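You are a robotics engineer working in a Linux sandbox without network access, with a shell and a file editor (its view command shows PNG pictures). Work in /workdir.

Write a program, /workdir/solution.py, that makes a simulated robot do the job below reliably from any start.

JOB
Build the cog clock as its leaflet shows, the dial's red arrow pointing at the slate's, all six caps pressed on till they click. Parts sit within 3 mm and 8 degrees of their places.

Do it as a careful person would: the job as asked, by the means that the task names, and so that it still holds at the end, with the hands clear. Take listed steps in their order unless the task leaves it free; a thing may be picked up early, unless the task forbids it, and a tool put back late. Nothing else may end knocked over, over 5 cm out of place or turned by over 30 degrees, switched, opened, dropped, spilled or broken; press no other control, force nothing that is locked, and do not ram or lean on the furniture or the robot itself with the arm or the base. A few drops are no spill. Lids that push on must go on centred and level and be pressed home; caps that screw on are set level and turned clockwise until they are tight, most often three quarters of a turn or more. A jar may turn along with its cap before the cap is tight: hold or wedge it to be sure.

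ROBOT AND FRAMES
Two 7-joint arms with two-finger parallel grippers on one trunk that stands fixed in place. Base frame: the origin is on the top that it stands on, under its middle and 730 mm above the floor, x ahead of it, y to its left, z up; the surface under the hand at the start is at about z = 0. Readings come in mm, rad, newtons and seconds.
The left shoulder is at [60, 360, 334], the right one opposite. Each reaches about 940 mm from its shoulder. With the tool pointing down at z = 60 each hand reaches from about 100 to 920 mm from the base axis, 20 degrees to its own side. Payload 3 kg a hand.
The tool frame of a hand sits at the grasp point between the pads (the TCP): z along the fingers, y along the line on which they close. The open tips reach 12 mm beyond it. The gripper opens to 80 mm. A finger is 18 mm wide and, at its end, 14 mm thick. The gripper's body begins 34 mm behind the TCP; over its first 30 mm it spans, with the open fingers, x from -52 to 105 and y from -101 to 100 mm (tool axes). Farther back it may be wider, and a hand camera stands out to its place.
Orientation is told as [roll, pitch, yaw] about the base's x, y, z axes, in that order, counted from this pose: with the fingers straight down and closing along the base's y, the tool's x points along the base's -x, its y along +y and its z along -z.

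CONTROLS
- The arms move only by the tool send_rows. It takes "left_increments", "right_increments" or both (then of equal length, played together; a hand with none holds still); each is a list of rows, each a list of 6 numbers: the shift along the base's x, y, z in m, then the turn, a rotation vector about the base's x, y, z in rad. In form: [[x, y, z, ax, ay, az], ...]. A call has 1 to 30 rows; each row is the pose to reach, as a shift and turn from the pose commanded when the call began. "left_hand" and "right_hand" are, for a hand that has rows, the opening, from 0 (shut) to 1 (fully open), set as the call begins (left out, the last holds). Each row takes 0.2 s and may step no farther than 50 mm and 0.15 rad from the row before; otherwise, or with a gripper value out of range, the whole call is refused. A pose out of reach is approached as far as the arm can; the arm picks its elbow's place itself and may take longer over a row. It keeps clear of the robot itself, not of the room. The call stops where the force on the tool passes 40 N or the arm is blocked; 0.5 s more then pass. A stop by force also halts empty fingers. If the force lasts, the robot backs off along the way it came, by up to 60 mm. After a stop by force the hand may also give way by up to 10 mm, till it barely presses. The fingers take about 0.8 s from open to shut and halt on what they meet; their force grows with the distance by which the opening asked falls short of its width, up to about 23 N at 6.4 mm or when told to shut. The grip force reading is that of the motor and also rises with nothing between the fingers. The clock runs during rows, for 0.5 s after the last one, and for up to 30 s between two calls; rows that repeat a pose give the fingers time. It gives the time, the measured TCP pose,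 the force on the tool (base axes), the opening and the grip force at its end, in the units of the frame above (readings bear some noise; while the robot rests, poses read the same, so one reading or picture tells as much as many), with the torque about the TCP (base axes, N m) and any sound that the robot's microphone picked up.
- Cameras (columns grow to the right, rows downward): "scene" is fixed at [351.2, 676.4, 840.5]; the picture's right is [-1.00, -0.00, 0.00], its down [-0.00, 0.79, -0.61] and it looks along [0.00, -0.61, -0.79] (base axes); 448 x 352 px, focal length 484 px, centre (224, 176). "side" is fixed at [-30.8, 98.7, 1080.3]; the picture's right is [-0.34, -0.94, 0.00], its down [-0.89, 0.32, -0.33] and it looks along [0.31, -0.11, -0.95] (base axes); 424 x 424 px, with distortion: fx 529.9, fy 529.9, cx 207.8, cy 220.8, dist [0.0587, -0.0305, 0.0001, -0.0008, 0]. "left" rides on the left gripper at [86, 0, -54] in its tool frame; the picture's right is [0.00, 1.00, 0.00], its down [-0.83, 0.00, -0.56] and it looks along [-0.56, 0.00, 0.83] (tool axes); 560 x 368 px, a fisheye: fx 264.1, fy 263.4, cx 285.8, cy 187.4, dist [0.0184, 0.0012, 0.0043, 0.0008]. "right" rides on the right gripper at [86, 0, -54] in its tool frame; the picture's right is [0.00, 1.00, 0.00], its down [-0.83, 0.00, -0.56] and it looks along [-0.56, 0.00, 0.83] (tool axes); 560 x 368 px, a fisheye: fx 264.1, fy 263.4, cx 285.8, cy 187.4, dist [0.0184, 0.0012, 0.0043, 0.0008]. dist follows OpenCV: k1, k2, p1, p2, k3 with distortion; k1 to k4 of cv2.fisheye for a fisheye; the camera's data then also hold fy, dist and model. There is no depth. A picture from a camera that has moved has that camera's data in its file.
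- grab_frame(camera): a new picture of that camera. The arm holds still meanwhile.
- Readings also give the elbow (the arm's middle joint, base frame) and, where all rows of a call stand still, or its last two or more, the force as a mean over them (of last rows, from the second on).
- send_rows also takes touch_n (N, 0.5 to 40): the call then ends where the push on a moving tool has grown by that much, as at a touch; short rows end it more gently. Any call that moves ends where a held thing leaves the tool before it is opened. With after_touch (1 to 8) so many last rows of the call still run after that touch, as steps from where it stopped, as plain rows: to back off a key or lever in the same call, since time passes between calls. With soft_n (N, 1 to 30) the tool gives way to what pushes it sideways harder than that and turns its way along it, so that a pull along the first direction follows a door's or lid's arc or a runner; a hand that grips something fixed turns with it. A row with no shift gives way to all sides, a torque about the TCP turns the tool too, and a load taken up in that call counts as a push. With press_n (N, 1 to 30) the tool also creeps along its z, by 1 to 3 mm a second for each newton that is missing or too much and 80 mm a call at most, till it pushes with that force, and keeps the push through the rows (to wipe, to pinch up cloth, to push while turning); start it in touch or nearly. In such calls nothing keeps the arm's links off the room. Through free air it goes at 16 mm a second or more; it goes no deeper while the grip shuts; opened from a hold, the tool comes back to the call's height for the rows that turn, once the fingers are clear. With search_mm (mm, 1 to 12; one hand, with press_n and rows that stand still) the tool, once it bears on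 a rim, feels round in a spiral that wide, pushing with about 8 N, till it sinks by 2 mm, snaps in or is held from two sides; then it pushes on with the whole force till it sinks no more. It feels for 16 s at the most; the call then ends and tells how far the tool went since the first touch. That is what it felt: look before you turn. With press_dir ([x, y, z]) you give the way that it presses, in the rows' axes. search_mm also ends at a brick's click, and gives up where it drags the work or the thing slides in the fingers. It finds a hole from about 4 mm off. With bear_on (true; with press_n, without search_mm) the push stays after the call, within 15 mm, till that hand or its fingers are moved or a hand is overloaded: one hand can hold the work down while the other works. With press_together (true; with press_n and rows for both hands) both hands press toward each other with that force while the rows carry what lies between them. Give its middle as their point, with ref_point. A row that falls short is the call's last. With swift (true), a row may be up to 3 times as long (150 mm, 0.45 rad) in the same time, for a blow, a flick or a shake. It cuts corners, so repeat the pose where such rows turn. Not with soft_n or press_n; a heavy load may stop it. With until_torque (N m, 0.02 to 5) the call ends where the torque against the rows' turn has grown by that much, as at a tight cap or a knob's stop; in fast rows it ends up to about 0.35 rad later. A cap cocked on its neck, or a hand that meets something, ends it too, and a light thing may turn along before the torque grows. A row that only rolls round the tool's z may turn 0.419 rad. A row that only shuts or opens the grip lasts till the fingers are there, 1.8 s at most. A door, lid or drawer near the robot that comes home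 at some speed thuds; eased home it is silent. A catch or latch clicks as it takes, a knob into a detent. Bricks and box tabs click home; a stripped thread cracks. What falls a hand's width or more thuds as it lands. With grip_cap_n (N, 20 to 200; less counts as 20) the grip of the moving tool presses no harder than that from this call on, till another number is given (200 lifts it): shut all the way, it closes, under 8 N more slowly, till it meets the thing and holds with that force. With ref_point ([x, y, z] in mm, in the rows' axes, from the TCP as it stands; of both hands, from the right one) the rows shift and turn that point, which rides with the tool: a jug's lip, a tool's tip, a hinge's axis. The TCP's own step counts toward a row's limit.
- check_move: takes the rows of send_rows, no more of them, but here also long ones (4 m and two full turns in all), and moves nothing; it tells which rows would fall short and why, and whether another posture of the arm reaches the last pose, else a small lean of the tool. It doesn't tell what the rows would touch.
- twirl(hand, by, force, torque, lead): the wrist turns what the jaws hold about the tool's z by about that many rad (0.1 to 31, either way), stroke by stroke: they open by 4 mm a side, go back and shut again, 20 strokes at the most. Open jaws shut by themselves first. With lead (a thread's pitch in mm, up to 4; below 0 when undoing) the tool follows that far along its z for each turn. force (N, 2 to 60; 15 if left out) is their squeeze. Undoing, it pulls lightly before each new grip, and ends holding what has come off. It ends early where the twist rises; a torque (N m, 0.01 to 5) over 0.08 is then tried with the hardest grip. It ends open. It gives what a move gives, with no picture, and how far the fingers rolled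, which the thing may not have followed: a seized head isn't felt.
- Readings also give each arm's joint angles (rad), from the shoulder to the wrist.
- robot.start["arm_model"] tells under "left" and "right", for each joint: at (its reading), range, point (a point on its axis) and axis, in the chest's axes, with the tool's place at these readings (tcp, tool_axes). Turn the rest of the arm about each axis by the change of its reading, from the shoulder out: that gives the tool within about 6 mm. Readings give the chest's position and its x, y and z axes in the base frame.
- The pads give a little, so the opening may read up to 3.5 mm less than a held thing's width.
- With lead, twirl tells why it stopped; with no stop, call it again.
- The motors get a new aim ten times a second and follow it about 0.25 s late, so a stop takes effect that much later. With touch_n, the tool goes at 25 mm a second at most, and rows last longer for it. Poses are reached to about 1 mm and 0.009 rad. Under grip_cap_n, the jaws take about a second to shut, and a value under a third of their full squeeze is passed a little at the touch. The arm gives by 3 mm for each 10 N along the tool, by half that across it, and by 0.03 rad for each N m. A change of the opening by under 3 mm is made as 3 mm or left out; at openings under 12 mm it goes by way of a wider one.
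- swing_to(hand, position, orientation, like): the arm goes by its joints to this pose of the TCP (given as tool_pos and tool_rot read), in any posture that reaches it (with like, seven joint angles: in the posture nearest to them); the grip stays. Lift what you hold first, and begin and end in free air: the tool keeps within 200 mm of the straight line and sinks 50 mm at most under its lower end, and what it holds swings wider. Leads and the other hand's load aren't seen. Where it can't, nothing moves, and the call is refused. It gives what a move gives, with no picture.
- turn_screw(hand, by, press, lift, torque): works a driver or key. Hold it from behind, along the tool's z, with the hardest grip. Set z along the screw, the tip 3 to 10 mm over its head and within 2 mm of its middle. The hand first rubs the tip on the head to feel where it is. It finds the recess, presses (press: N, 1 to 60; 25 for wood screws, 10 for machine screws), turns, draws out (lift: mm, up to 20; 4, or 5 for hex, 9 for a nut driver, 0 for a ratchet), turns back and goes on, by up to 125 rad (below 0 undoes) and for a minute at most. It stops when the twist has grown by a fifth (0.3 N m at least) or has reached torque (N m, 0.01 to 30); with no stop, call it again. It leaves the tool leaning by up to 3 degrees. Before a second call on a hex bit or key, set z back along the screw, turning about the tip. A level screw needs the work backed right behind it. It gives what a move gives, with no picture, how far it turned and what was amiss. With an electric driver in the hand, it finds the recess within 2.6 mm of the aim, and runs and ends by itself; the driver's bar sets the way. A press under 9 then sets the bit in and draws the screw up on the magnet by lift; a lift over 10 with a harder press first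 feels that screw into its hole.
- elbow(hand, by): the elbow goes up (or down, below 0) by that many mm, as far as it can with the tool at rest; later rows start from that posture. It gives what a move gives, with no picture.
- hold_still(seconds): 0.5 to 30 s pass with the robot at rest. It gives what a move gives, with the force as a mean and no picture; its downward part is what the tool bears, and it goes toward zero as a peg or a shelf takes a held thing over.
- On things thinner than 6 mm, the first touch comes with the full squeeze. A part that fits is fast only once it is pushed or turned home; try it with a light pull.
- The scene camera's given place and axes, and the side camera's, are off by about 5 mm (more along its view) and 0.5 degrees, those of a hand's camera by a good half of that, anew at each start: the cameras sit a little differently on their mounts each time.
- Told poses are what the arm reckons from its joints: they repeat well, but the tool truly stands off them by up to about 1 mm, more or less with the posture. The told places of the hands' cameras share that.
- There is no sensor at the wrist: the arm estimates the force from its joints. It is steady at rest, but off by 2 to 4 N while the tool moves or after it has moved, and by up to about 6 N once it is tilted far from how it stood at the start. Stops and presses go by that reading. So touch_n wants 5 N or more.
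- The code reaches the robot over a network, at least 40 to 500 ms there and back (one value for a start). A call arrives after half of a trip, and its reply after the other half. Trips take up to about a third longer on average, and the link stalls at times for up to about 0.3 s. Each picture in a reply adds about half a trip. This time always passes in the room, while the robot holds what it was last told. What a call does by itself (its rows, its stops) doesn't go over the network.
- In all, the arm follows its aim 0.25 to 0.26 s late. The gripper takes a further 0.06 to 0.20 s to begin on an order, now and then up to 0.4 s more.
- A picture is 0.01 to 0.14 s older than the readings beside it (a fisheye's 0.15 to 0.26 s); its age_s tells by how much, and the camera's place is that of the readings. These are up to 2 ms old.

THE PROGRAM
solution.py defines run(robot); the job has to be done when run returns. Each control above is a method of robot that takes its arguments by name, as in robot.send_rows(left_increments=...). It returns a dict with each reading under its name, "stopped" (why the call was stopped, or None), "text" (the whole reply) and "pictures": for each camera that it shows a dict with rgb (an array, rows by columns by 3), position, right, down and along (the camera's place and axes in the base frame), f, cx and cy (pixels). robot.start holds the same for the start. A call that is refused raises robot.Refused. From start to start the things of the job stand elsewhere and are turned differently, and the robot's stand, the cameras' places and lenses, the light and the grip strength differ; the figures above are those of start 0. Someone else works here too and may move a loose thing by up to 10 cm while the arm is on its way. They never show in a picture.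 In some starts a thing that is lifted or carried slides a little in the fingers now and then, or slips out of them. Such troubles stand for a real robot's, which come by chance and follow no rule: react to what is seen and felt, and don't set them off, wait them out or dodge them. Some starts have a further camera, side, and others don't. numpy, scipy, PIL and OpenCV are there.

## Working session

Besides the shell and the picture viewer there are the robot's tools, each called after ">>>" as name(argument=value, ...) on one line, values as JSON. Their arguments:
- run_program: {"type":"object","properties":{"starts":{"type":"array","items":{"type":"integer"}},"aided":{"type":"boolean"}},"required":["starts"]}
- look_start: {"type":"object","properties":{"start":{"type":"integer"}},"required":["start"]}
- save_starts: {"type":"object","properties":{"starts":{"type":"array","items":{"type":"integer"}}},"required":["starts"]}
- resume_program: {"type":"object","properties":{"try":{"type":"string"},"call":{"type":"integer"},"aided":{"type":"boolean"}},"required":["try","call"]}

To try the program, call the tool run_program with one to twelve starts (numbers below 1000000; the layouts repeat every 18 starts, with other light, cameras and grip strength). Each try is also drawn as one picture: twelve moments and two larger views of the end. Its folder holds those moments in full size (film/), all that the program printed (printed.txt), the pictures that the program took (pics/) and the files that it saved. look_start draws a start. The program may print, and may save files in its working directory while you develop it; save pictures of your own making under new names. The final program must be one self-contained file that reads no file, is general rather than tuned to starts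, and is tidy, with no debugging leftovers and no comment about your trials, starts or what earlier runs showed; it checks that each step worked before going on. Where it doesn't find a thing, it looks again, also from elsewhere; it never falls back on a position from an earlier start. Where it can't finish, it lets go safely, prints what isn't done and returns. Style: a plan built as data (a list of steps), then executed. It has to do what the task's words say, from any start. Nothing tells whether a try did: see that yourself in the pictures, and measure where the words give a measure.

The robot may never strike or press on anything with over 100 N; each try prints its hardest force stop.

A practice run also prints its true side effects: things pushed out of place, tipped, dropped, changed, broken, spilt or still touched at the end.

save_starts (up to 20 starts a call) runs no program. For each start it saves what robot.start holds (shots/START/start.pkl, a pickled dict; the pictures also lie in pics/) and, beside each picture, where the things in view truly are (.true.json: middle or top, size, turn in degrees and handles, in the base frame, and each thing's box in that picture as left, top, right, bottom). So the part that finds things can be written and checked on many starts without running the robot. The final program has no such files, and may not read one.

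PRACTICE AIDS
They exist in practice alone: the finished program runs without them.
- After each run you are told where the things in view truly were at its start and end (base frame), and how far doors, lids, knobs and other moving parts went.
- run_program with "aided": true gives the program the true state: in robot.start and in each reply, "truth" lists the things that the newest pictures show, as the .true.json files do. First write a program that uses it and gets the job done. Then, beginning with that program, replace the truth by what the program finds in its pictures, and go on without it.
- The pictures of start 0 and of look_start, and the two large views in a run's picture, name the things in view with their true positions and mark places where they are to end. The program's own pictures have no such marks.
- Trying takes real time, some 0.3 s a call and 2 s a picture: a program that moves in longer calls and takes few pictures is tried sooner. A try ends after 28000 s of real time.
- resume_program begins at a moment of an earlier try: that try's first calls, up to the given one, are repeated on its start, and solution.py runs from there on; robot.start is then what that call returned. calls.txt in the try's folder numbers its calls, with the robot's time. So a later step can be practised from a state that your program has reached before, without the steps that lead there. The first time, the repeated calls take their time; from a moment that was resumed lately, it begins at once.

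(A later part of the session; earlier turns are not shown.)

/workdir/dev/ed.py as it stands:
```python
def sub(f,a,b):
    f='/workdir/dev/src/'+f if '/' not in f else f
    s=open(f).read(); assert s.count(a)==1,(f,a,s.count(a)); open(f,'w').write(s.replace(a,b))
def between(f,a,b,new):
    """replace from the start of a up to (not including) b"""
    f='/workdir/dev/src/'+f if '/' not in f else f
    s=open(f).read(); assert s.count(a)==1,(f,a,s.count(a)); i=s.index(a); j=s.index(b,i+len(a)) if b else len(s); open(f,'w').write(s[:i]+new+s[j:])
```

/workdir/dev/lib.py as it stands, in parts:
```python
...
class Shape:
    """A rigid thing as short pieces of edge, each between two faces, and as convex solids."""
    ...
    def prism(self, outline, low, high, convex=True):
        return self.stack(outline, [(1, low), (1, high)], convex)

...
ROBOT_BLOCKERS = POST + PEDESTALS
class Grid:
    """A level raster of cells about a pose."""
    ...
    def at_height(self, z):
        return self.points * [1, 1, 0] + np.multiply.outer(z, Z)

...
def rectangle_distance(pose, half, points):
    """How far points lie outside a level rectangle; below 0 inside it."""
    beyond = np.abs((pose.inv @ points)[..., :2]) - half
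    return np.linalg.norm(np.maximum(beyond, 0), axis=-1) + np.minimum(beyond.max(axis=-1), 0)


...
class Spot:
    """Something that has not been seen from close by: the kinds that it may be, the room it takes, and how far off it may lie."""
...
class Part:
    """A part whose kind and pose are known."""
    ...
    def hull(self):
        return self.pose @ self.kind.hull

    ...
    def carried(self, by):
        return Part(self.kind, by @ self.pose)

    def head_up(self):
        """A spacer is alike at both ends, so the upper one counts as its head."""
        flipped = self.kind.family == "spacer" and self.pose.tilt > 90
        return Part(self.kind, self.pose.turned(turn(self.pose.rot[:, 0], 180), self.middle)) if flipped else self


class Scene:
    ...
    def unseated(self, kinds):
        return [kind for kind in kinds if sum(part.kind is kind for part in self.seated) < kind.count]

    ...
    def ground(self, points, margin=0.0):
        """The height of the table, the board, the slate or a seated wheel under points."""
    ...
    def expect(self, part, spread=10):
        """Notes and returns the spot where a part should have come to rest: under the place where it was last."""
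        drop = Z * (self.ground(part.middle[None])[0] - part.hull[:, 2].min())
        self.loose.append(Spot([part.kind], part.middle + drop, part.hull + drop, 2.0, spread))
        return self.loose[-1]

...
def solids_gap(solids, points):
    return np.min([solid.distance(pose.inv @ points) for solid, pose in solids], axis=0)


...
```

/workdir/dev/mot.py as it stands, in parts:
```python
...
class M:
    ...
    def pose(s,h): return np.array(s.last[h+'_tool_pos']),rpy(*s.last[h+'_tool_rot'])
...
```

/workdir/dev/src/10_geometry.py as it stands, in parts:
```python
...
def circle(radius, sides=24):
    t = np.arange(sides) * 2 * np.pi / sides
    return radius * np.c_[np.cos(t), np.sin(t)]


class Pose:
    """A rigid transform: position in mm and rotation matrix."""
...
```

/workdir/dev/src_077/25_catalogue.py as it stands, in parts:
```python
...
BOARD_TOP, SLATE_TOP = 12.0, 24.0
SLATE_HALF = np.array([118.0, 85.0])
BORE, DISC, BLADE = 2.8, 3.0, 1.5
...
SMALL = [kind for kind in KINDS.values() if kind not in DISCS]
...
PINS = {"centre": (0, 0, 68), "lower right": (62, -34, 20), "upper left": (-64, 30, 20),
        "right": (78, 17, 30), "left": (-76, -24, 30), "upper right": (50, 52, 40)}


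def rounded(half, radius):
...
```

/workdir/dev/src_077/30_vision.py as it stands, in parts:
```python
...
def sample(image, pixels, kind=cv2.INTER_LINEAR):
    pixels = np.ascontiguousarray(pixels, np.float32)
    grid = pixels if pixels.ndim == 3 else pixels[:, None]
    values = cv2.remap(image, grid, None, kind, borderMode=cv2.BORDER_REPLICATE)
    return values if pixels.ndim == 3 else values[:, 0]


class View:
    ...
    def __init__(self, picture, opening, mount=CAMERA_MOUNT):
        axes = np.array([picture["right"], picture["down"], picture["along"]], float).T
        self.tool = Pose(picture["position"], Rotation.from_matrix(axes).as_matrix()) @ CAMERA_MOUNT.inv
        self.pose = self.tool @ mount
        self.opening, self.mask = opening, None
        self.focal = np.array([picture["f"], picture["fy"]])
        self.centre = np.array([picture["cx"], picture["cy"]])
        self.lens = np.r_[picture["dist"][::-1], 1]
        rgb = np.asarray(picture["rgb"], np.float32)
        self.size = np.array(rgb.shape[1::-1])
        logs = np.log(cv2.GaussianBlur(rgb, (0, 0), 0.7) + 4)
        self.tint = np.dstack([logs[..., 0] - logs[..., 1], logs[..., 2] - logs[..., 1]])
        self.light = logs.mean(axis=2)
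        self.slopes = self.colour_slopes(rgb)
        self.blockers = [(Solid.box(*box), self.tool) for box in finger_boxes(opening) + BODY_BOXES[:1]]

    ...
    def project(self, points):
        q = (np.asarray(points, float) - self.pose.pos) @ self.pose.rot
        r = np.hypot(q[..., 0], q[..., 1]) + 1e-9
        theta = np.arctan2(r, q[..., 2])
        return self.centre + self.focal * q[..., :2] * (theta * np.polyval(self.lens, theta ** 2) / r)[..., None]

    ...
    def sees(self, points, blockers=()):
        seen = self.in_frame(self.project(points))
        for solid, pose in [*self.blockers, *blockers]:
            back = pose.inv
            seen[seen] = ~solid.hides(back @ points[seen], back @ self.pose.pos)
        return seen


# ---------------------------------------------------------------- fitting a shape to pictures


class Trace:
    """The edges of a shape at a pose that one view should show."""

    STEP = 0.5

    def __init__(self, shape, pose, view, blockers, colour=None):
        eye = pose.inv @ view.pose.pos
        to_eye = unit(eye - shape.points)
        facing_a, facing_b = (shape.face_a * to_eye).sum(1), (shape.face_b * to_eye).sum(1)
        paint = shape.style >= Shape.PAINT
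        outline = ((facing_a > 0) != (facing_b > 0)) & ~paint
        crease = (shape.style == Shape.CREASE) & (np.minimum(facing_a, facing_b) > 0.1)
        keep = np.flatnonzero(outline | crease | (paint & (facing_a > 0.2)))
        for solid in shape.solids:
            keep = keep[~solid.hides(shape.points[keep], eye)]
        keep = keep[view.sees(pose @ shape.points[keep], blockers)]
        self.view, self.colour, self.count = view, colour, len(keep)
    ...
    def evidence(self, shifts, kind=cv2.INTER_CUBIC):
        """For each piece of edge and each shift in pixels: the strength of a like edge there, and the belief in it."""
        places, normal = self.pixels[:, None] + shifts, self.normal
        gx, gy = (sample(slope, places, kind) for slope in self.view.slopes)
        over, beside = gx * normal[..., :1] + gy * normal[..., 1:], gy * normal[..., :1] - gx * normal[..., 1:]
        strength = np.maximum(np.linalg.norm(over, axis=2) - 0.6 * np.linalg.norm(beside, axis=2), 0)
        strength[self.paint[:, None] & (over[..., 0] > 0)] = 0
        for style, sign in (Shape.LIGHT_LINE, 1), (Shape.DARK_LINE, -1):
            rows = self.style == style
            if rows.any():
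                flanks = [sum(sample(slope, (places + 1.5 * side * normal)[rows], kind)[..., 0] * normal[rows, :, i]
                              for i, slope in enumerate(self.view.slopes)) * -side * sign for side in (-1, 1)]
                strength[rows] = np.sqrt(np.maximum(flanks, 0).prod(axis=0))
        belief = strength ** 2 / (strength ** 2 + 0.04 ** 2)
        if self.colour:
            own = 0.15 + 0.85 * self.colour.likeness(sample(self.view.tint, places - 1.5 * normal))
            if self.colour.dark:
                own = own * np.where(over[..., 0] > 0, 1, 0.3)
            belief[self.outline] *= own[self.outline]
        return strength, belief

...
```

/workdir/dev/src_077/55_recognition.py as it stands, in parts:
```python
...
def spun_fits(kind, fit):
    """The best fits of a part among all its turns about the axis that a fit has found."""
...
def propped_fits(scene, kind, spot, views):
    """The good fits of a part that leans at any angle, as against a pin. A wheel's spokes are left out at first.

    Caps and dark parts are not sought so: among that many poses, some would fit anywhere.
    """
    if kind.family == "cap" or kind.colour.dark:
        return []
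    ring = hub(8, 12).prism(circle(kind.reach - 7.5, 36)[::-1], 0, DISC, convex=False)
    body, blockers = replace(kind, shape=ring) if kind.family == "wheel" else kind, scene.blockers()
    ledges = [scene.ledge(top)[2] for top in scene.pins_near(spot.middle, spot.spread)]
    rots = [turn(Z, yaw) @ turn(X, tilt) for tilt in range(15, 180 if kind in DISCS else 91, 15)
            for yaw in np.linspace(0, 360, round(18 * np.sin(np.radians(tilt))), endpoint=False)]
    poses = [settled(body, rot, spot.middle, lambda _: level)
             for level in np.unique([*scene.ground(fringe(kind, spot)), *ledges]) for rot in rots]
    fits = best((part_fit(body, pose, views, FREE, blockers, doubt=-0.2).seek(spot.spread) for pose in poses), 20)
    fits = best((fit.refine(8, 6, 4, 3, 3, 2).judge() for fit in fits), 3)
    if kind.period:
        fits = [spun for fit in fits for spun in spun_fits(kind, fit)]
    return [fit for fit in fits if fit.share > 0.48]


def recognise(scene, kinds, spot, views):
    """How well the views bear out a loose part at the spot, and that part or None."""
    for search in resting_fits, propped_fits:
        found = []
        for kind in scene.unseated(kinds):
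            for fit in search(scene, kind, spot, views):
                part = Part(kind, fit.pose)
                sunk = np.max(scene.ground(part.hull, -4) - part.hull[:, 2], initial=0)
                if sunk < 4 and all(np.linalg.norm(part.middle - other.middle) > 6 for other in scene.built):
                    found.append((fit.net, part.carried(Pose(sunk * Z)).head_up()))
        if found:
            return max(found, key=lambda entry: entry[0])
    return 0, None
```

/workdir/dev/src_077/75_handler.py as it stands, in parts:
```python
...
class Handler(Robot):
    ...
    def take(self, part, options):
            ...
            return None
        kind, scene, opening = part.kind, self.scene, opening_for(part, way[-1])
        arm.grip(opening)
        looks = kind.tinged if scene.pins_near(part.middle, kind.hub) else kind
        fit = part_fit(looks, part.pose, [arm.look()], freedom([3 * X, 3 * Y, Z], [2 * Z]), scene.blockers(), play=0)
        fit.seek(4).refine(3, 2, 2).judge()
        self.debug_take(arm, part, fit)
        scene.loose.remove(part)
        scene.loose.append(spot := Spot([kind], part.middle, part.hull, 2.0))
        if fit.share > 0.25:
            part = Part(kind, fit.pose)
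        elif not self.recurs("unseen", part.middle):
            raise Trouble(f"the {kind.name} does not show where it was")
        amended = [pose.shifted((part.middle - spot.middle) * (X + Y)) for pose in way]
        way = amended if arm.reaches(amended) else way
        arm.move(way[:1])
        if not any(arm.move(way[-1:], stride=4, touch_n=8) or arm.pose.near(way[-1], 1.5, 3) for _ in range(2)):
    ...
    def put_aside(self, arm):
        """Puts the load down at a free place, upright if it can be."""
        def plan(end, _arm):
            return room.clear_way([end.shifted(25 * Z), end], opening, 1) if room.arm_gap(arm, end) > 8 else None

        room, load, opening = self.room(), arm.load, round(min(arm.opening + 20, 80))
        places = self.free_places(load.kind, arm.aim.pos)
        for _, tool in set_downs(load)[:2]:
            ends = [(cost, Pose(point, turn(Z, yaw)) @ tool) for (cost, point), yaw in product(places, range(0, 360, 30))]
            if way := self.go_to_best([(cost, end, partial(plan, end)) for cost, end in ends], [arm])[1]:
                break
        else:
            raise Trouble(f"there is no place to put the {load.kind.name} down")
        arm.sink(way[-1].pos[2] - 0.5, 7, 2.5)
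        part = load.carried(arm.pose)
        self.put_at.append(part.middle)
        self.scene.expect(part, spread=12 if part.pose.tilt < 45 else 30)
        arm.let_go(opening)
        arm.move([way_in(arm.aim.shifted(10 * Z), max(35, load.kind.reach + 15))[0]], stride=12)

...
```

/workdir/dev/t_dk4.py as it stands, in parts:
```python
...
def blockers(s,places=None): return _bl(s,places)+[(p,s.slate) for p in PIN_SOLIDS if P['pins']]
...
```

```bash
cd /workdir && cat dev/src/80_builder.py; cat dev/t_dk2.py
```

```text
# ---------------------------------------------------------------- building

HOVER = 8.0

# Shifts along the tool's x and y for finding a pin. From one picture its distance is less sure than its direction.
NUDGES = [(0, 0), (-1, 0), (1, 0), (0, 0), (0, 1), (0, -1), (-2, 0), (2, 0), (-3, 0), (3, 0)]


@dataclass(frozen=True)
class Step:
    """A part, the pin that it goes on, and its turn from the slate's arrow, anticlockwise in degrees."""
    part: str
    pin: str
    yaw: float = 0.0

    @property
    def kind(self):
        return KINDS[self.part]


@dataclass(frozen=True, order=True)
class Finding:
    """Whether a view shows a part on its pin clearly, how much of it, and by how many mm too high and degrees turned it sits."""
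    clear: bool
    share: float
    high: float
    turned: float

    @property
    def amiss(self):
        return self.high > 2 or abs(self.turned) > 5

    def corrected(self, pose):
        return pose.turned(turn(Z, self.turned)).shifted(max(self.high, 0) * Z)


class Builder(Handler):
    """Puts parts on their pins."""

    def undone(self, plan):
        return [step for step in plan if not (self.scene and step.kind in [part.kind for part in self.scene.stack(step.pin)])]

    def place_of(self, step):
        """The step's part at its place, in the slate's frame."""
        below = sum(part.kind.height for part in self.scene.stack(step.pin))
        return Part(step.kind, Pose([*PINS[step.pin][:2], below], turn(Z, step.yaw)))

    def depth_of(self, step):
        """How far the step's part goes down its pin."""
        return PINS[step.pin][2] - self.place_of(step).pose.pos[2]

    def seatings(self, step, load):
        """The tool's ways down the pin with this load, one for each turn at which the part looks the same."""
        place = self.scene.slate @ self.place_of(step).pose
        ends = [place @ Pose(rot=turn(Z, yaw)) @ load.pose.inv for yaw in np.arange(0, 360, step.kind.period or 15)]
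        return [[end.shifted(Z * (self.depth_of(step) + HOVER)), end] for end in ends]

    def can_seat(self, arm, room, step, load):
        ways = self.seatings(step, load)
        costs = strain(arm, room, [way[-1] for way in ways])
        return any(cost < 25 and room.clear_way(way, OPENING, 1.5) for cost, way in zip(costs, ways))

    def grasps_to_seat(self, part, step):
        """Options of taking the part so that it can go straight onto its pin."""
        def plan(choices, arm):
            ways = (room.clear_way(way_in(pose), OPENING, 1) for _, pose in choices)
            return next((way for way in ways if way and self.can_seat(arm, room, step, part.carried(way[-1].inv))), None)

        room = Room(self.scene, part)
        if part.pose.tilt < (30 if part.kind in DISCS else 6):
            for spin, pitch, _ in approaches(part, (0, 12, -12, 25), aligned=True):
                if choices := sorted(holds(room, part, spin, pitch, sideways=False), key=lambda choice: choice[0]):
                    yield choices[0][0] + 0.6 * abs(pitch), choices[0][1], partial(plan, choices)

    def check_load(self, arm, view, knocked):
        """Sees how the load sits in the fingers: as it was gripped, or slid, or tipped. Returns how much of it shows."""
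        kind, tool = arm.load.kind, view.tool
        pose, (x, y, z) = tool @ arm.load.pose, tool.rot.T
        spin = [3 * pose.axis] if kind.period else []
        firm = part_fit(kind, pose, [view], freedom([2 * x, 0.5 * y, 0.4 * z], [0.5 * y, *spin]), play=0)
        firm.refine(5, 4, 3, 2, 2).judge()
        most = (42 if firm.share < 0.5 else 0) if knocked else (14 if firm.share < 0.28 else 0)
        tips = range(-most, most + 1, 14)
        guesses = [pose.turned(turn(y, degrees), tool.pos + 8 * z).shifted(-sunk * Z) for degrees in tips for sunk in (0, 3)]
        ways = freedom([3 * x, 0.5 * y, 3 * z], [(10 if most else 0.5) * y, *spin])
        slid = best_fit([part_fit(kind, guess, [view], ways, play=0, doubt=0.06) for guess in guesses], 6, 5, 4, 3, 2, 2)
        fit = slid if slid.net > firm.net + 12 else firm
        self.debug_load(arm, view, firm, slid, fit)
        if fit.share > 0.2 or fit.net > firm.net + 30:
            arm.load = Part(kind, tool.inv @ fit.pose)
        return fit.share

    def check_slate(self, view, part):
        """The slate's pose as this view has it, with the part in front. Its place on the board is brought up to date."""
        scene = self.scene
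        blockers = [(solid, other.pose) for other in [*scene.built, part] for solid in other.kind.shape.solids]
        guesses = [Fit(SLATE, scene.slate.turned(turn(Z, yaw)), [view], FLAT, blockers).seek(8) for yaw in (-2, 0, 2)]
        ways = freedom([3 * X, 3 * Y, Z], [0.4 * X, 0.4 * Y, Z])
        fit = Fit(SLATE, best_fit(guesses, 6, 4, 3).pose, [view], ways, blockers).refine(4, 3, 2, 2).judge()
        self.debug_slate(view, fit)
        if fit.share < 0.3:
            scene.stale = True
            raise Trouble("the slate is no longer where it was")
        scene.slate = Pose([*fit.pose.pos[:2], SLATE_TOP], turn(Z, fit.pose.yaw))
        return fit.pose

    def take_aim(self, arm, step, knocked):
        """Lines the load up over its pin by eye. Returns the tool's pose at the foot of the pin."""
        for _ in range(3):
            view = arm.look()
            self.check_load(arm, view, knocked)
            sight = self.check_slate(view, arm.load.carried(view.tool)) @ PINS[step.pin] - view.pose.pos
            top = self.scene.slate @ PINS[step.pin]
            error = view.pose.pos + sight * (top - view.pose.pos)[2] / sight[2] - top
            nearest = min(self.seatings(step, arm.load), key=lambda way: arm.aim.gap(way[0])[1])
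            above, end = (pose.shifted(error) for pose in nearest)
            if self.room().gap([end], OPENING) < -0.5:
                raise Trouble(f"the {step.part} has slid too far in the fingers")
            if arm.aim.near(above, 5, 4):
                break
            arm.follow([above])
        return end

    def has_tipped(self, arm, step):
        """Whether the load has tipped against its pin. It is also thought so the first time that it can't be made out there."""
        unseen = self.check_load(arm, arm.look(), knocked=True) < 0.12
        return arm.load.carried(arm.pose).pose.tilt > 15 or unseen and not self.recurs("obscure", self.place_of(step).middle)

    def seat(self, arm, step):
        """Threads the load onto its pin, lowers it and lets go. Returns how far above its place it was let go."""
        room = self.room()
        options = [(cost, way[-1], partial(room.clear_way, way, OPENING, margin))
                   for margin, cost in ((1.5, 0), (0, 30)) for way in self.seatings(step, arm.load)]
        if not self.go_to_best(options, [arm])[0]:
            raise Trouble(f"the {step.part} can't be brought to its pin as it is held")
        for misses, nudge in enumerate(NUDGES):
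            end = self.take_aim(arm, step, knocked=misses > 0)
            brink = end.pos[2] + self.depth_of(step)
            arm.settle(Pose([*(end @ [*nudge, 0])[:2], brink + 3], end.rot))
            self.debug_brink(arm, end, nudge)
            entered = any(depth - arm.sink(brink - depth, 10, 0.6) > 3.3 for depth in (4.5, 6.5))
            self.debug_entry(arm, end, brink, entered)
            if entered:
                break
            arm.load = arm.load.carried(Pose(max(0, arm.pose.pos[2] - brink) * -Z @ arm.pose.rot))
            arm.lift(max(brink, arm.pose.pos[2]) + HOVER)
        else:
            raise Trouble(f"the {step.part} does not go onto its pin")
        for _ in range(2):
            if arm.pose.pos[2] > end.pos[2] + 5:
                arm.sink(end.pos[2] + 3, 12, 3)
        short = arm.sink(end.pos[2] - 1, 8, 0.6) - 1
        self.debug_bottom(arm, short)
        if short > max(4.5, self.depth_of(step) - 14) or CLICK not in arm.sounds and self.has_tipped(arm, step):
            arm.lift(brink + 2 * step.kind.reach + HOVER)
            raise Trouble(f"the {step.part} has jammed or tipped on its pin")
        arm.let_go(OPENING)
        arm.lift(brink + HOVER + 10)
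        return short

    def press_home(self, cap):
        """Presses on a cap with the shut fingers, harder each time, till it clicks. Under a leaning hand a cap binds."""
        room, options = Room(self.scene, cap), []
        for yaw, (cost, pitch) in product(range(0, 360, 15), [(0, 0), (150, 5), (200, 10)]):
            pose = looking(cap.pose @ (cap.kind.height * Z), tool_rot(yaw, pitch), (0, 0, 12))
            options.append((cost, pose, partial(room.clear_way, [pose.shifted(25 * Z), pose.shifted(4 * Z)], OPENING, 1)))
        arm, way = self.go_to_best(options, self.arms)
        if arm:
            arm.grip(0)
            arm.follow(way, stride=5)
            for force in range(10, 39, 4):
                if CLICK not in arm.sounds:
                    arm.bear_down(force)
            arm.lift(way[0].pos[2] + 8)
            arm.grip(OPENING)

    def inspect(self, place, newest, view, raised):
        """What the view shows of the part at a place, with the newest part put on."""
        scene, kind = self.scene, place.kind
        seen = self.check_slate(view, newest.carried(scene.slate)) @ place.pose
        blockers = scene.blockers([other for other in [*scene.seated, newest] if other is not place])
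        guesses = [[seen.turned(turn(Z, yaw)).shifted(height * Z) for height in np.arange(0, max(raised, 0) + 2, 4)]
                   for yaw in np.arange(0, kind.period or 1, 12)]
        straight, *turned = ([pin_fit(kind, pose, [view], blockers, play=0) for pose in row] for row in guesses)
        fit = best_fit(straight, 6, 4, 3, 2, 2)
        for guess in best((guess.judge(2.5) for guess in chain(*turned)), 3):
            if guess.refine(6, 4, 3, 2, 2).judge().net > fit.net + 15:
                fit = guess
        self.debug_confirm(kind, view, seen, fit)
        turn_shows = not kind.period or fit.firmness[-1] > 15
        turned = turn_shows * wrap(fit.pose.yaw - seen.yaw, kind.period or 360)
        return Finding(turn_shows and fit.share > 0.35, fit.share, (fit.pose.pos - seen.pos)[2], turned)

    def appraise(self, place, newest, view, raised=0.0):
        """Inspects the part at a place, in case of doubt also from another side."""
        finding = self.inspect(place, newest, view, raised)
        if finding.amiss or not finding.clear:
            for other in self.look_at(self.scene.slate @ place.middle, CLOSE_BY, [view]):
                finding = max(finding, self.inspect(place, newest, other, raised))
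        return finding

    def still_true(self, stack, newest, view):
        """Whether each dial and hand of a stack still points as it should. From one that doesn't up, all count as loose again."""
        scene = self.scene
        for i, place in enumerate(stack):
            if place.kind.period == 360 and (finding := self.appraise(place, newest, view)).amiss:
                print(f"The {place.kind.name} no longer sits right, and has to go on anew."); log("  UNSEAT", place.kind.name)
                scene.seated = [other for other in scene.seated if other not in stack[i:]]
                scene.loose += [Part(other.kind, finding.corrected(scene.slate @ other.pose)) for other in stack[i:]]
                return False
        return True

    def confirm(self, arm, step, raised):
        """Counts the part as seated, once it is seen that it and those under it sit right, and that a cap has clicked."""
        scene, place, is_cap = self.scene, self.place_of(step), step.kind.family == "cap"
        scene.loose.append(part := place.carried(scene.slate))
        if not (is_cap and CLICK in arm.sounds):
            view = arm.look()
            finding = self.appraise(place, place, view, raised)
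            if finding.share < (0.24 if raised < 5 or is_cap else 0.35):
                scene.loose.remove(part)
                scene.expect(part, spread=35)
                raise Trouble(f"the {step.part} is not on its pin")
            part.pose = finding.corrected(scene.slate @ place.pose)
            if not self.still_true(scene.stack(step.pin), place, view):
                return
            if finding.amiss and not is_cap:
                raise Trouble(f"the {step.part} does not sit right")
        for _ in range(2):
            if is_cap and not self.clicked():
                self.press_home(part)
        if is_cap and not self.clicked():
            raise Stuck(f"the cap on the {step.pin} pin does not click")
        scene.loose.remove(part)
        scene.seated.append(place)

    def clicked(self):
        return any(CLICK in arm.sounds for arm in self.arms)

    def clear_hand(self):
        """Lifts the busy hand, and puts down what it holds."""
        if arm := self.busy:
            arm.lift(arm.aim.pos[2] + 20)
            if arm.load:
                self.put_aside(arm)

    def rider(self, pin, part):
        """The topmost thing, other than the part, that lies loose on a pin; None if there is none."""
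        top = self.scene.slate @ PINS[pin]
        riders = [thing for thing in self.scene.loose if thing is not part and level_distance(thing.middle, top) < 6]
        return max(riders, key=lambda thing: thing.middle[2], default=None)

    def attempt(self, step):
        """Puts the step's part on, or first frees its pin or puts it where it can be taken. Tells whether it went on."""
        part = self.find(step.kind)
        if rider := self.rider(step.pin, part):
            if not self.clear_away(rider):
                raise Stuck(f"the {step.pin} pin can't be freed")
            return False
        if part.overturned and 2 * part.kind.reach > 80:
            raise Stuck(f"the {step.part} lies on its face, and is too wide for the fingers")
        if arm := self.take(part, self.grasps_to_seat(part, step)):
            for other in self.arms:
                other.sounds = ""
            self.confirm(arm, step, self.seat(arm, step))
            return True
        if not (self.shift(part) or step.kind in SMALL and self.push(part)):
            self.make_room(part)
        return False

    def carry_out(self, step):
        """Tries till the part is on. When troubles mount, the table is surveyed anew, as things may have been moved."""
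        troubled, troubles = False, 0
        for _ in range(20):
            try:
                if troubled:
                    self.clear_hand()
                troubled = False
                if self.attempt(step):
                    return
            except Trouble as trouble:
                print(f"{step.part}: {trouble}"); log("  TROUBLE", trouble)
                troubled, troubles = True, troubles + 1
                if self.scene and troubles % 4 == 0:
                    self.scene.stale = True
                if isinstance(trouble, Slip):
                    self.scene.expect(trouble.part, spread=40)
        raise Stuck(f"the {step.part} could not be put on the {step.pin} pin")

    def lay_down(self):
        """Lowers a load that found no free place till it rests on what is below, and lets go of it."""
        if (arm := self.busy) and arm.load:
            height = arm.aim.pos[2]
            arm.sink(0, 7, 2.5)
            arm.let_go(OPENING)
            arm.lift(height)

    def retire(self):
        """Leaves the hands empty and clear of the work."""
        for action in (self.clear_hand, self.lay_down, self.park):
            try:
                action()
            except Trouble as trouble:
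                print(f"While leaving: {trouble}.")


from t_dk import *
from t_tour import groups, Run
from multiprocessing import Pool
import time
DARK=[k for k in SMALL if k.colour.dark]
def jobs():
    J=[]
    for i,c in enumerate(cases()):
        t=np.array(c['true']['centre'],float); sc=c['scene']
        if rectangle_distance(sc.slate,SLATE_HALF,t)>3 or i in(16,38): continue
        T=[(x['name'],np.array(x['centre'],float)) for x in c['truth'] if 'short' in x['name'] or 'hand' in x['name']]
        rng=np.random.default_rng(i); m=np.r_[t[:2]+rng.uniform(-15,15,2),29]
        J.append(dict(id=f'{i}c',name=c['name'],scene=sc,views=c['close'],middle=m,true=t,T=T,tilt=c['true']['tilt']))
        if np.abs(c['at']-t)[:2].max()<32 and len(c['wide'])==2:
            J.append(dict(id=f'{i}w',name=c['name'],scene=sc,views=c['wide']+c['close'][1:2],middle=c['at'],true=t,T=T,tilt=c['true']['tilt']))
    for name,steps,true in(('077_start1625',5,[406,4,32]),('077_start1615',7,None),('076_start1603',5,[355.4,-15.8,29])):
        r=Run(name); r.builder(PLAN[:steps]); 
        if steps==7: r.scene.unseated=list
        for ns,c in groups(r,400 if steps==5 else 800):
            if rectangle_distance(r.scene.slate,SLATE_HALF,c)<0:
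                t=np.array(true,float) if true and np.abs(c-true)[:2].max()<36 else None
                J.append(dict(id=f'{name[-4:]}.{ns[0]}',name='short spacer',scene=r.scene,views=[(r,n) for n in ns],middle=np.r_[c[:2],29],true=t,T=[('short spacer',np.array(true,float))] if true else [],tilt=0))
    return J
def getview(x): return x[0].view(x[1]) if isinstance(x,tuple) else view(x)
def centre(p): return p.pose@((p.kind.hull.min(0)+p.kind.hull.max(0))/2)
def verdict(j,p):
    if not p: return 'none'
    if j['true'] is not None and np.linalg.norm((centre(p)-j['true'])*[1,1,0.6])<4: return 'TRUE'
    for n,c in j['T']:
        d=np.linalg.norm(p.middle-c); want={'short spacer':0,'hour hand':10.9,'minute hand':16.7}[n]
        if abs(d-want)<3.5: return 'hub' if j['true'] is not None and np.allclose(c,j['true']) else 'other'
    return 'FALSE'
def one(i):
    j=J[i]; V=[getview(x) for x in j['views']]; k=KINDS[j['name']]; spot=Spot([k],j['middle'],None,1,34); t=time.process_time()
    net,p=recognise(j['scene'],[k],spot,V[:2]); first=net,verdict(j,p)
    if p and len(V)>2: net,p=recognise(j['scene'],[k],replace(spot,middle=p.middle,spread=10),V)
    return j['id'],j['name'][:5],j['true'] is not None,first,(net,verdict(j,p)),p and np.round(p.middle,1),p and round(p.pose.tilt),j['tilt'],time.process_time()-t
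J=jobs()
def evaluate(sel=lambda j:True,full=False):
    with Pool(2) as P: R=P.map(one,[i for i,j in enumerate(J) if sel(j)],1)
    for fam in('short','hour ','minut'):
        rows=[r for r in R if r[1]==fam]
        if rows: print(fam)
        for v in('TRUE','hub','other','FALSE','none'):
            sel=[r for r in rows if r[4][1]==v and (v!='none' or r[2])]
            if sel: print('  ',v,len(sel),' '.join(f"{r[0]}{'*' if r[2] and v=='FALSE' else ''}:{r[3][0]:.0f}/{r[4][0]:.0f}" for r in sorted(sel,key=lambda r:-r[4][0])))
    print('time',round(np.mean([r[-1] for r in R]),1),round(max(r[-1] for r in R),1))
    return R
if __name__=='__main__': evaluate()
```

```bash
cd /workdir/dev && cat t_77.py; echo ------; cat t_77b.py; echo ------; cat x_resume.py; echo ------; cat x_data.py; echo -----; head -30 src/10_geometry.py; nproc
```

```text
from plain import *
from draw import *
import time
ims=[]
def show(r,kind,spot,ns):
    V=[r.view(n) for n in ns]; sc=r.scene; t=time.time()
    fits=body_fits(sc,kind,spot,V)
    fits+=[part_fit(kind,f.pose,V,FREE,f.blockers,doubt=0.05).refine(5,4,3,3,2,2).judge() for f in best(fits,3)]
    fits+=threaded_fits(sc,kind,spot,V)
    for f in best(fits,4): print(ns,'rest',round(f.net),round(f.share,2),np.round(f.pose@kind.core,1),round(f.pose.tilt))
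    pf=propped_fits(sc,kind,spot,V)
    for f in best(pf,2): print(ns,'prop',round(f.net),round(f.share,2),np.round(f.pose@kind.core,1),round(f.pose.tilt))
    net,p=recognise(sc,[kind],spot,V); print('  ->',round(net),p and (np.round(p.middle,1),round(p.pose.tilt)),round(time.time()-t))
    f=best(fits,1)[0]
    for v,n in zip(V,ns):
        ims.append(overlay(v,v.rgb,[],spot.middle,45 if kind in DISCS else 28,text=str(n),gamma=0.6)); ims.append(overlay(v,v.rgb,[(kind.shape,f.pose,(0,255,0))],spot.middle,45 if kind in DISCS else 28,gamma=0.6))
r=Run('077_start1615'); r.builder(PLAN[:7]); k=KINDS['copper wheel']
show(r,k,Spot([k],np.array([453.,69,17]),None,1),(562,569))
show(r,k,Spot([k],np.array([453.,63,17]),None,1),(642,649))
r=Run('077_start1625'); r.builder(PLAN[:5]); k=KINDS['short spacer']
show(r,k,Spot([k],np.array([410.,7,29]),None,1,10),(556,563))
show(r,k,Spot([k],np.array([403.,3,31]),None,1,10),(1041,1048,1055))
show(r,k,Spot([k],np.array([403.,3,31]),None,1,10),(1202,1210,1217))
grid(ims,'/workdir/view/a.png',6)
------
from plain import *
from draw import *
r=Run('077_start1615'); r.builder(PLAN[:7]); kind=KINDS['copper wheel']; scene=r.scene
for ns,m in (((562,569),[453.,69,17]),((642,649),[453.,63,17])):
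    spot=Spot([kind],np.array(m),None,1); views=[r.view(n) for n in ns]
    ring = hub(8, 12).prism(circle(kind.reach - 7.5, 36)[::-1], 0, DISC, convex=False)
    body, blockers = replace(kind, shape=ring), scene.blockers()
    rots = [turn(Z, yaw) @ turn(X, tilt) for tilt in range(15, 180, 15) for yaw in np.linspace(0, 360, round(18 * np.sin(np.radians(tilt))), endpoint=False)]
    levels=np.unique(scene.ground(fringe(kind, spot))); print(levels)
    poses = [settled(body, rot, spot.middle, lambda _: level) for level in levels for rot in rots]
    fits = best((part_fit(body, pose, views, FREE, blockers, doubt=-0.2).seek(spot.spread) for pose in poses), 20)
    for f in fits[:5]: print('seek',round(f.net),np.round(f.pose@kind.core,1),round(f.pose.tilt),round(bearing(f.pose.axis)))
    fits = best((fit.refine(8, 6, 4, 3, 3, 2).judge() for fit in fits), 3)
    for f in fits: print('ref',round(f.net),round(f.share,2),np.round(f.pose@kind.core,1),round(f.pose.tilt),round(bearing(f.pose.axis)))
    fits = [spun for fit in fits for spun in spun_fits(kind, fit)]
    for f in best(fits,3): print('spun',round(f.net),round(f.share,2),np.round(f.pose@kind.core,1),round(f.pose.tilt),round(bearing(f.pose.axis)))
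    f=best(fits,1)[0]
    for v in views:
        t=Trace(kind.shape,f.pose,v,blockers,kind.colour); tint=sample(v.tint,(t.pixels[:,None]-1.5*t.normal))[t.outline,0]
        print(np.percentile(tint,[10,50,90],axis=0).round(2).tolist(),kind.colour.likeness(tint).mean().round(2))
    g=Fit(kind.shape,f.pose,views,FREE,blockers,None,0.8).refine(3,2).judge(); print('no colour',g.net,g.share)
ims=[overlay(v,v.rgb,[(kind.shape,f.pose,(0,255,0))],spot.middle,40,gamma=0.6) for v in views]
r=Run('077_start1625'); b=r.builder(PLAN[:5])
N=[int(f.split('/')[-1].split('_')[0]) for f in r.F]
for n in [n for n in N if 515<=n<=551]:
    v=r.view(n,15); ims.append(overlay(v,v.rgb,[],v.tool@[0,0,15],35,text=f'{n} z{v.tool.pos[2]:.0f} t{180-v.tool.tilt:.0f}',gamma=0.55))
grid(ims,'/workdir/view/a.png',4)
------
DONE = PLAN[:5]
PLAN[:] = PLAN[5:7]
Sound = Builder
class Builder(Sound):
    primed = False
    def take_stock(s):
        super().take_stock()
        if not s.primed:
            s.primed = True
            for step in DONE:
                s.scene.seated.append(s.place_of(step))
            s.scene.expect(Part(KINDS["short spacer"], Pose([335, -45, 100])), spread=40)
------
PLAN[:] = PLAN[:4]
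Sound = Builder
class Builder(Sound):
    def retire(s):
        rng = np.random.default_rng(int(abs(s.arms[0].board_tint).sum() * 1e6))
        try:
            for name in ("short spacer", "short spacer", "hour hand", "minute hand"):
                try:
                    s.step = Step(name, "centre")
                    part = s.find(KINDS[name])
                    arm = s.take(part, s.grasps_to_shift(part, steady_holds))
                    if not arm:
                        s.scene.loose.remove(part); continue
                    at = s.scene.slate @ [rng.uniform(-85, 85), rng.uniform(-55, 55), 0]
                    room = s.room()
                    opts = [(z, p := Pose([*at[:2], z], tool_rot(yaw, pitch)), partial(lambda p, arm: [p] if room.gap([p], 27, arm.load) > 10 else None, p))
                            for z in (70, 90, 110, 130) for yaw in range(0, 360, 30) for pitch in [rng.choice([0, 12, 25])]]
                    if s.go_to_best(opts, [arm])[0]:
                        held = arm.load.carried(arm.pose)
                        arm.let_go(OPENING); arm.lift(arm.aim.pos[2] + 30); arm.look()
                        T = [t for t in s.spy.truth if name in t['name']]
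                        t = min(T, key=lambda t: level_distance(held.middle, np.array(t['centre'])), default=None)
                        log('DROP', name, r1(held.middle), t and (t['centre'], t['tilt']))
                        if t:
                            c = np.array(t['centre'], float); s.scene.loose.append(Spot([], c, held.hull - held.middle + c, 1.0))
                            s.rec('dropped', arm, middle=held.middle, name=name, true=t)
                            for point, n in ((np.r_[held.middle[:2], 29], 2), (c, 3)):
                                views = []
                                for _ in range(n):
                                    new = s.look_at(point, CLOSE_BY, views); views += new
                                    if new: s.rec('data', s.busy, middle=point, name=name, true=t)
                    else:
                        s.put_aside(arm)
                except Trouble as e:
                    log('TROUBLE', e); s.clear_hand()
        except (Stuck, Trouble) as e:
            log('STUCK', e)
        super().retire()
-----
"""Builds the cog clock. The leaflet's steps are listed in PLAN, at the end of this file.

The hand cameras find the slate and the parts, by fitting the edges of their models to the pictures. Each part is taken by
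its hub, threaded onto its pin by eye and by touch, and seen to sit right, or heard to click, before the next step begins.
Lengths are in mm.
"""
from contextlib import suppress
from dataclasses import dataclass, replace
from functools import cache, cached_property, partial
from itertools import chain, compress, cycle, islice, product

import cv2
import numpy as np
from scipy.spatial.distance import cdist
from scipy.spatial.transform import Rotation
from scipy.stats import siegelslopes


class Stuck(Exception):
    """The job can't be finished."""


class Trouble(Exception):
    """A step did not go as planned, and may be tried again."""


class Slip(Trouble):
    """A part left the fingers unbidden."""

    def __init__(self, part):
2
```

```bash
cd /workdir/dev && cat src/70_robot.py; cat plain.py; cat ed.py
```

```text
# ---------------------------------------------------------------- moving about

# Where each camera goes to survey the table: its position, and the tool's yaw and pitch.
SURVEY = {"left": [((420, 280, 330), 0, 34), ((420, 20, 300), 0, 34), ((330, 60, 260), -46, 26), ((190, 150, 330), -90, 34)],
          "right": [((420, -330, 330), 0, 34), ((420, -90, 300), 0, 34), ((330, -100, 260), 46, 26), ((220, -170, 320), 90, 34),
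                    ((220, 100, 300), 90, 26)]}

# Where a thing may lie in the tool's frame for a close look or a wide one, as (cost, place).
CLOSE_BY = [(0, (10, 0, 62)), (8, (60, 0, 80)), (20, (40, 0, 135))]
FROM_AFAR = [(0, (-60, 0, 170)), (10, (-100, 0, 240))]


class Robot:
    """Both arms, with the scene that they work in."""

    def __init__(self, robot):
        self.arms = [Arm(robot, side) for side in SIDES]
        self.scene = self.busy = None

    def room(self):
        return Room(self.scene) if self.scene else None

    def glide(self, arm, goal, then):
        """Goes to the goal by a low way."""
        for way in low_ways(arm, self.room(), goal, then):
            if arm.reaches([*way, goal, *then]):
                arm.follow(way[:1], way)
                arm.follow([goal], stride=5)
                return True
        return False

    def fly(self, arm, goal, then, tight=False):
        """Goes up, swings across by the joints, which also sets the elbow right, and goes down to the goal."""
        room = self.room()
        rise, top = next(ways_up(arm, room, goal, arm.linkage.solve([goal])[0][0]) if room else iter(()), (None, None))
        if not rise:
            return False
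        down, across = [*rise[::-1], goal], arm.linkage.poses(between(arm.posture, top))
        if tight and not arm.reaches([*across, *down, *then]) and arm.reaches(across):
            return False
        if not (up := next((way for way, _ in islice(ways_up(arm, room, arm.aim, arm.posture), 6) if arm.reaches(way)), None)):
            return False
        arm.follow(up)
        postures = between(arm.posture, top)
        direct = within_reach(arm, room, postures) and room.passable(arm, arm.linkage.poses(postures))
        aloft = (direct or arm.swing_to(GATES[arm.side], tries=25)) and arm.swing_to(down[0], top, tries=3)
        if aloft and arm.reaches([*down, *then]):
            arm.retreat = rise if tight else []
            arm.follow(down[:-1])
            arm.follow([goal], stride=5)
            return True
        return False

    def travel(self, arm, goal, then=()):
        """Takes the hand to the goal, if there is a way there and on through the later poses. Tells whether there was."""
        if self.busy is not arm:
            self.park()
            self.busy = arm
            arm.swing_to(GATES[arm.side])
        if retreat := [pose for pose in arm.retreat if pose.pos[2] > arm.aim.pos[2]]:
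            arm.move(retreat)
        arm.retreat, ends = [], [goal, *then]
        if body_gaps(arm, ends, arm.linkage.solve(ends)[0]).min() < 12:
            return self.fly(arm, goal, then, tight=True)
        low = (arm.load or arm.aim.near(goal, 90, 30)) and abs(arm.posture[2]) < 0.8
        return any(go(arm, goal, then) for go in ((self.glide, self.fly) if low else (self.fly, self.glide)))

    def park(self):
        """Takes the busy arm out of the other's way."""
        if arm := self.busy:
            if not self.travel(arm, GATES[arm.side]):
                arm.lift(ALOFT)
                arm.swing_to(GATES[arm.side], tries=25)
            if not arm.swing_to(PARKED[arm.side]):
                raise Trouble(f"the {arm.side} arm finds no way back")
            self.busy = None

    def draw_back(self):
        """Brings the open hands up and away from wherever they stood."""
        for arm in self.arms:
            x, y, z = arm.pose.pos
            arm.move([Pose([min(x, 450), y, max(z, 330)], arm.pose.rot)], **{arm.side + "_hand": 1})
            arm.swing_to(PARKED[arm.side])

    def go_to_best(self, options, arms, widest=OPENING):
        """Starts on the cheapest option that an arm can follow, and returns the arm and the option's poses.

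        An option is (cost, pose, plan): the pose is about where it ends, and plan(arm) gives its poses or None.
        Empty fingers that stand wider than the plans allow for are narrowed first.
        """
        room, ends, ranked = self.room(), [pose for _, pose, _ in options], []
        for arm in arms if options else ():
            detour = [0.03 * arm.aim.gap(end)[1] if arm is self.busy else 8 for end in ends]
            astray = [0.05 * max(0, 100 - SIDES[arm.side] * end.pos[1]) for end in ends]
            costs = strain(arm, room, ends) + detour + astray + [cost for cost, _, _ in options]
            ranked += [(cost, plan, arm) for cost, (_, _, plan) in zip(costs, options) if np.isfinite(cost)]
        ranked.sort(key=lambda entry: entry[0])
        if ranked:
            least, _, first = ranked[0]
            ranked.sort(key=lambda entry: ((entry[0] - least) // 30, entry[2] is not first))
        plans = ((arm, plan(arm)) for _, plan, arm in ranked)
        sound = ((arm, poses) for arm, poses in plans
                 if poses and np.isfinite(strain(arm, room, [*poses, poses[-1].shifted(25 * Z)])).all())
        for arm, poses in islice(sound, 100):
            if not arm.load and arm.opening > widest + 3:
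                arm.grip(widest)
            if self.travel(arm, poses[0], poses[1:]):
                return arm, poses
        return None, None

    def survey(self):
        """Pictures of the whole table."""
        views = []
        for arm in self.arms:
            own = []
            for position, yaw, pitch in SURVEY[arm.side]:
                if self.travel(arm, looking(np.array(position), tool_rot(yaw, pitch), CAMERA_MOUNT.pos)):
                    own.append(arm.look())
            if own and not self.scene:
                arm.board_tint = commonest_tint(np.vstack([view.board_tint() for view in own]))
                for view in own:
                    view.tint -= arm.board_tint
            views += own
        return views

    def corner_looks(self):
        """Pictures of the table's corners, of which the survey shows little."""
        low, high = self.scene.table_low + (200, 90), self.scene.table_high - (110, 90)
        corners = [self.scene.board @ [x, y, -BOARD_TOP] for y in (low[1], high[1]) for x in (low[0], high[0])]
        return [view for corner in corners for view in self.look_at(corner, FROM_AFAR)]

    def look_at(self, point, places, earlier=()):
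        """A list of one picture of the point, from another side than the earlier ones; empty if no hand can look there."""
        def plan(pose, _arm):
            return room.clear_way([pose], 80, 10) and room.clear_way([pose], OPENING, 10)

        room, blockers, options = self.room(), self.scene.blockers(), []
        around = point + np.c_[circle(9, 6), [-3] * 6]
        for yaw, pitch, (cost, at) in product(range(0, 360, 20), (0, 25, 48), places):
            pose = looking(point, tool_rot(yaw, pitch), at)
            eye = pose @ CAMERA_MOUNT.pos
            alike = sum(max(0, 50 - angle(eye - point, view.pose.pos - point)) for view in earlier)
            hidden = sum(solid.hides(frame.inv @ around, frame.inv @ eye).mean() for solid, frame in blockers[:10])
            options.append((cost + 0.15 * pitch + alike + 40 * hidden, pose, partial(plan, pose)))
        arm, _ = self.go_to_best(options, self.arms, widest=80)
        if arm and arm.opening < 60:
            arm.grip(80)
        return [arm.look()] if arm else []
from recs import *
class Run:
    """state of a run of the final build, from its pictures"""
    def __init__(s,name):
        s.d='/workdir/runs/'+name; s.F=files(s.d); s.cam={}; V=[]
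        for side,n in(('left',4),('right',5)):
            P=[data.pic(f) for f in s.F if f.endswith(side)][:n]; m=find_mount(P[0],80); own=[View(p,80,m) for p in P]
            t=commonest_tint(np.vstack([v.board_tint() for v in own])); s.cam[side]=m,t
            for v in own: v.tint-=t
            V+=own
        s.scene=Scene(V); s.scene.find_slate(V)
    def view(s,n,opening=80):
        f=[f for f in s.F if int(f.split('/')[-1].split('_')[0])==n][0]; p=data.pic(f); m,t=s.cam[f.split('_')[-1]]
        v=View(p,opening,m); v.tint-=t; v.rgb=p['rgb']; return v
    def builder(s,steps):
        b=Builder.__new__(Builder); b.scene=s.scene; s.scene.seated=[]
        for st in steps: s.scene.seated.append(b.place_of(st))
        b.debug_slate=lambda *a:0; b.debug_confirm=lambda k,v,seen,f:print('   ',k.name,f'sh{f.share:.2f} d{np.round(f.pose.pos-seen.pos,1)} dyaw {wrap(f.pose.yaw-seen.yaw):.1f} f{f.firmness[-1]:.0f}')
        b.debug_load=lambda a,v,f,g,h:print('    load firm',round(f.share,2),round(f.net),'slid',round(g.share,2),round(g.net),'tilt',round(g.pose.tilt))
        return b
def sub(f,a,b):
    f='/workdir/dev/src/'+f if '/' not in f else f
    s=open(f).read(); assert s.count(a)==1,(f,a,s.count(a)); open(f,'w').write(s.replace(a,b))
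def between(f,a,b,new):
    """replace from the start of a up to (not including) b"""
    f='/workdir/dev/src/'+f if '/' not in f else f
    s=open(f).read(); assert s.count(a)==1,(f,a,s.count(a)); i=s.index(a); j=s.index(b,i+len(a)) if b else len(s); open(f,'w').write(s[:i]+new+s[j:])
```

```bash
cd /workdir/dev && cat > e1.py <<'EOF'
from ed import *
sub('10_geometry.py','from contextlib import suppress\n','from contextlib import suppress\nfrom copy import copy\n')
sub('30_vision.py','self.opening, self.mask = opening, None','self.opening, self.mask, self.dim = opening, None, False')
sub('30_vision.py','            if self.colour.dark:\n','            if self.colour.dark and not self.view.dim:\n')
sub('30_vision.py','''        return seen


# ---------------------------------------------------------------- fitting''','''        return seen

    def dimmed(self, ground, tint):
        """A twin for seeking a dark part of this tint on the dark ground that the given points lie on.

        Faint edges count more in it, and the edges of light or coloured things count little.
        """
        colours = cv2.GaussianBlur(np.float32(np.dstack([self.tint, self.light])), (0, 0), 0.7)
        shown = sample(colours, self.project(ground))
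        *usual, shade = np.median(shown[shown[:, 2] < np.median(shown[:, 2]) + 0.15], axis=0)
        sheen = np.maximum(shade, cv2.morphologyEx(colours[..., 2], cv2.MORPH_OPEN, np.ones((41, 41))))
        coloured = (np.linalg.norm(colours[..., :2] - usual, axis=2) > 0.3) & (colours[..., 2] > shade - 0.5)
        foreign = coloured | (colours[..., 2] > sheen + 0.38)
        steepest = np.maximum(cv2.dilate(np.linalg.norm(np.dstack(self.slopes), axis=2), np.ones((5, 5))), 0.1)
        gain = np.where(cv2.dilate(np.uint8(foreign), None)[..., None], 0.07 / steepest[..., None], (1.3, 0, 0))
        twin = copy(self)
        twin.slopes = [np.float32(slope * gain) for slope in self.slopes]
        twin.tint, twin.dim = np.float32(tint + foreign[..., None] * (0.22, 0.07)), True
        return twin


# ---------------------------------------------------------------- fitting''')
sub('55_recognition.py','body, blockers = replace(kind, shape=ring) if','body, blockers = replace(kind.tinged, shape=ring) if')
sub('55_recognition.py','''    if kind.period:
        fits = [spun for fit in fits for spun in spun_fits(kind, fit)]''','''    if kind.period:
        fits = [spun for fit in fits for spun in spun_fits(kind.tinged, fit)]''')
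between('55_recognition.py','def recognise(',None,'''def showings(scene, kind, spot, views):
    """The lists of views in which to seek a part: these and, if it is dark and may lie on the slate, their dimmed twins."""
    if not kind.colour.dark or rectangle_distance(scene.slate, SLATE_HALF, spot.middle) > spot.spread - 10:
        return [views]
    points, twins = Grid(Pose(spot.middle), (-50, -50), (50, 50), 3).at_height(SLATE_TOP).reshape(-1, 3), []
    for view in views:
        bare = points[(scene.ground(points) == SLATE_TOP) & view.sees(points, scene.blockers())]
        if len(bare):
            twins.append(view.dimmed(bare, kind.colour.dull))
            twins[-1].blockers = view.blockers + [(solid, scene.slate) for solid in PIN_SOLIDS]
    return [views, twins] if twins else [views]


def recognise(scene, kinds, spot, views):
    """How well the views bear out a loose part at the spot, and that part or None."""
    taken = ROBOT_BLOCKERS + [(solid, other.pose) for other in scene.built for solid in other.kind.shape.solids]
    sought = [(kind, shown) for kind in scene.unseated(kinds) for shown in showings(scene, kind, spot, views)]
    for search in resting_fits, propped_fits:
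        found = []
        for kind, shown in sought:
            for fit in search(scene, kind, spot, shown):
                part = Part(kind, fit.pose)
                sunk = np.max(scene.ground(part.hull, -4) - part.hull[:, 2], initial=0)
                if sunk < 4 and solids_gap(taken, part.pose @ np.outer((0, 1, 2), kind.core)).min() > -2:
                    found.append((fit.net, part.carried(Pose(sunk * Z)).head_up()))
        if found:
            return max(found, key=lambda entry: entry[0])
    return 0, None
''')
sub('25_catalogue.py','''"upper right": (50, 52, 40)}
''','''"upper right": (50, 52, 40)}
PIN_SOLIDS = [Shape().prism(circle(BORE, 8) + (x, y), 0, height).solids[0] for x, y, height in PINS.values()]
''')
sub('25_catalogue.py','''    @property
    def tinged(self):
        """The kind as it may look on a pin, where the parts around cast their colours on it."""''','''    @property
    def lookalikes(self):
        """This kind, and those that it is easily mistaken for."""
        return [self] + [other for other in SMALL if other.colour is self.colour and other is not self]

    @property
    def tinged(self):
        """The kind as it may look on a pin or against another part, where those around cast their colours on it."""''')
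sub('75_handler.py','spot := Spot([kind], part.middle, part.hull, 2.0)','spot := Spot(kind.lookalikes, part.middle, part.hull, 2.0)')
sub('75_handler.py','''        self.scene.expect(part, spread=12 if part.pose.tilt < 45 else 30)
''','''        self.scene.expect(part, spread=12 if part.pose.tilt < 45 else 30).kinds = part.kind.lookalikes
''')
EOF
python e1.py && rm e1.py && cd .. && python dev/build.py dev/dbg.py && cd dev && (time python t_dk2.py) 2>&1 | cut -c1-900
```

```text
short
   TRUE 39 8w:121/159 8c:65/126 29w:89/126 5w:89/117 4w:72/112 4c:74/106 37w:58/104 29c:62/103 15w:63/100 19c:61/98 37c:45/90 5c:78/90 41c:64/88 15c:71/87 41w:50/85 12w:55/84 1c:40/80 33c:38/79 20w:44/78 34w:32/78 20c:50/76 34c:46/74 23w:38/70 23c:49/63 0c:19/60 11w:37/60 12c:55/57 1w:35/56 1603.859:53/53 1603.424:48/48 1625.1202:44/44 1625.1041:41/41 11c:30/34 25c:19/27 26c:23/22 25w:16/14 42w:4/2 1625.551:-1/-1 42c:6/-37
   other 1 1625.1157:3/3
   FALSE 19 1615.935:-3/-3 1615.908:-11/-11 1625.999:-19/-19 1615.950:-19/-19 1615.1072:-19/-19 1615.879:-20/-20 1625.1114:-22/-22 1603.881:-22/-22 1615.894:-22/-22 1615.975:-24/-24 1615.1014:-25/-25 1615.1101:-30/-30 1625.1015:-30/-30 1615.1058:-33/-33 1615.921:-34/-34 1625.989:-34/-34 1625.1029:-34/-34 1625.1063:-35/-35 1625.975:-42/-42
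hour 
   TRUE 10 35c:101/160 21c:89/149 31c:86/135 39w:-19/118 21w:77/104 39c:86/91 6c:38/85 6w:74/84 2c:24/46 27w:25/30
   hub 1 9c:-10/-39
   other 2 43w:9/-4 43c:-11/-26
   none 1 27c:0/0
minut
   TRUE 12 18c:176/254 10w:109/193 40c:124/190 40w:105/177 10c:144/169 7c:118/164 44c:84/158 14c:128/137 3w:79/134 3c:79/124 7w:43/93 32c:-8/-7
   hub 1 22w:74/-30
   other 4 22c:26/33 14w:44/30 28w:5/-8 28c:-15/-60
   none 2 18w:0/0 32w:0/0
time 8.1 15.2

real	7m27.497s
user	14m36.579s
sys	0m0.805s
```

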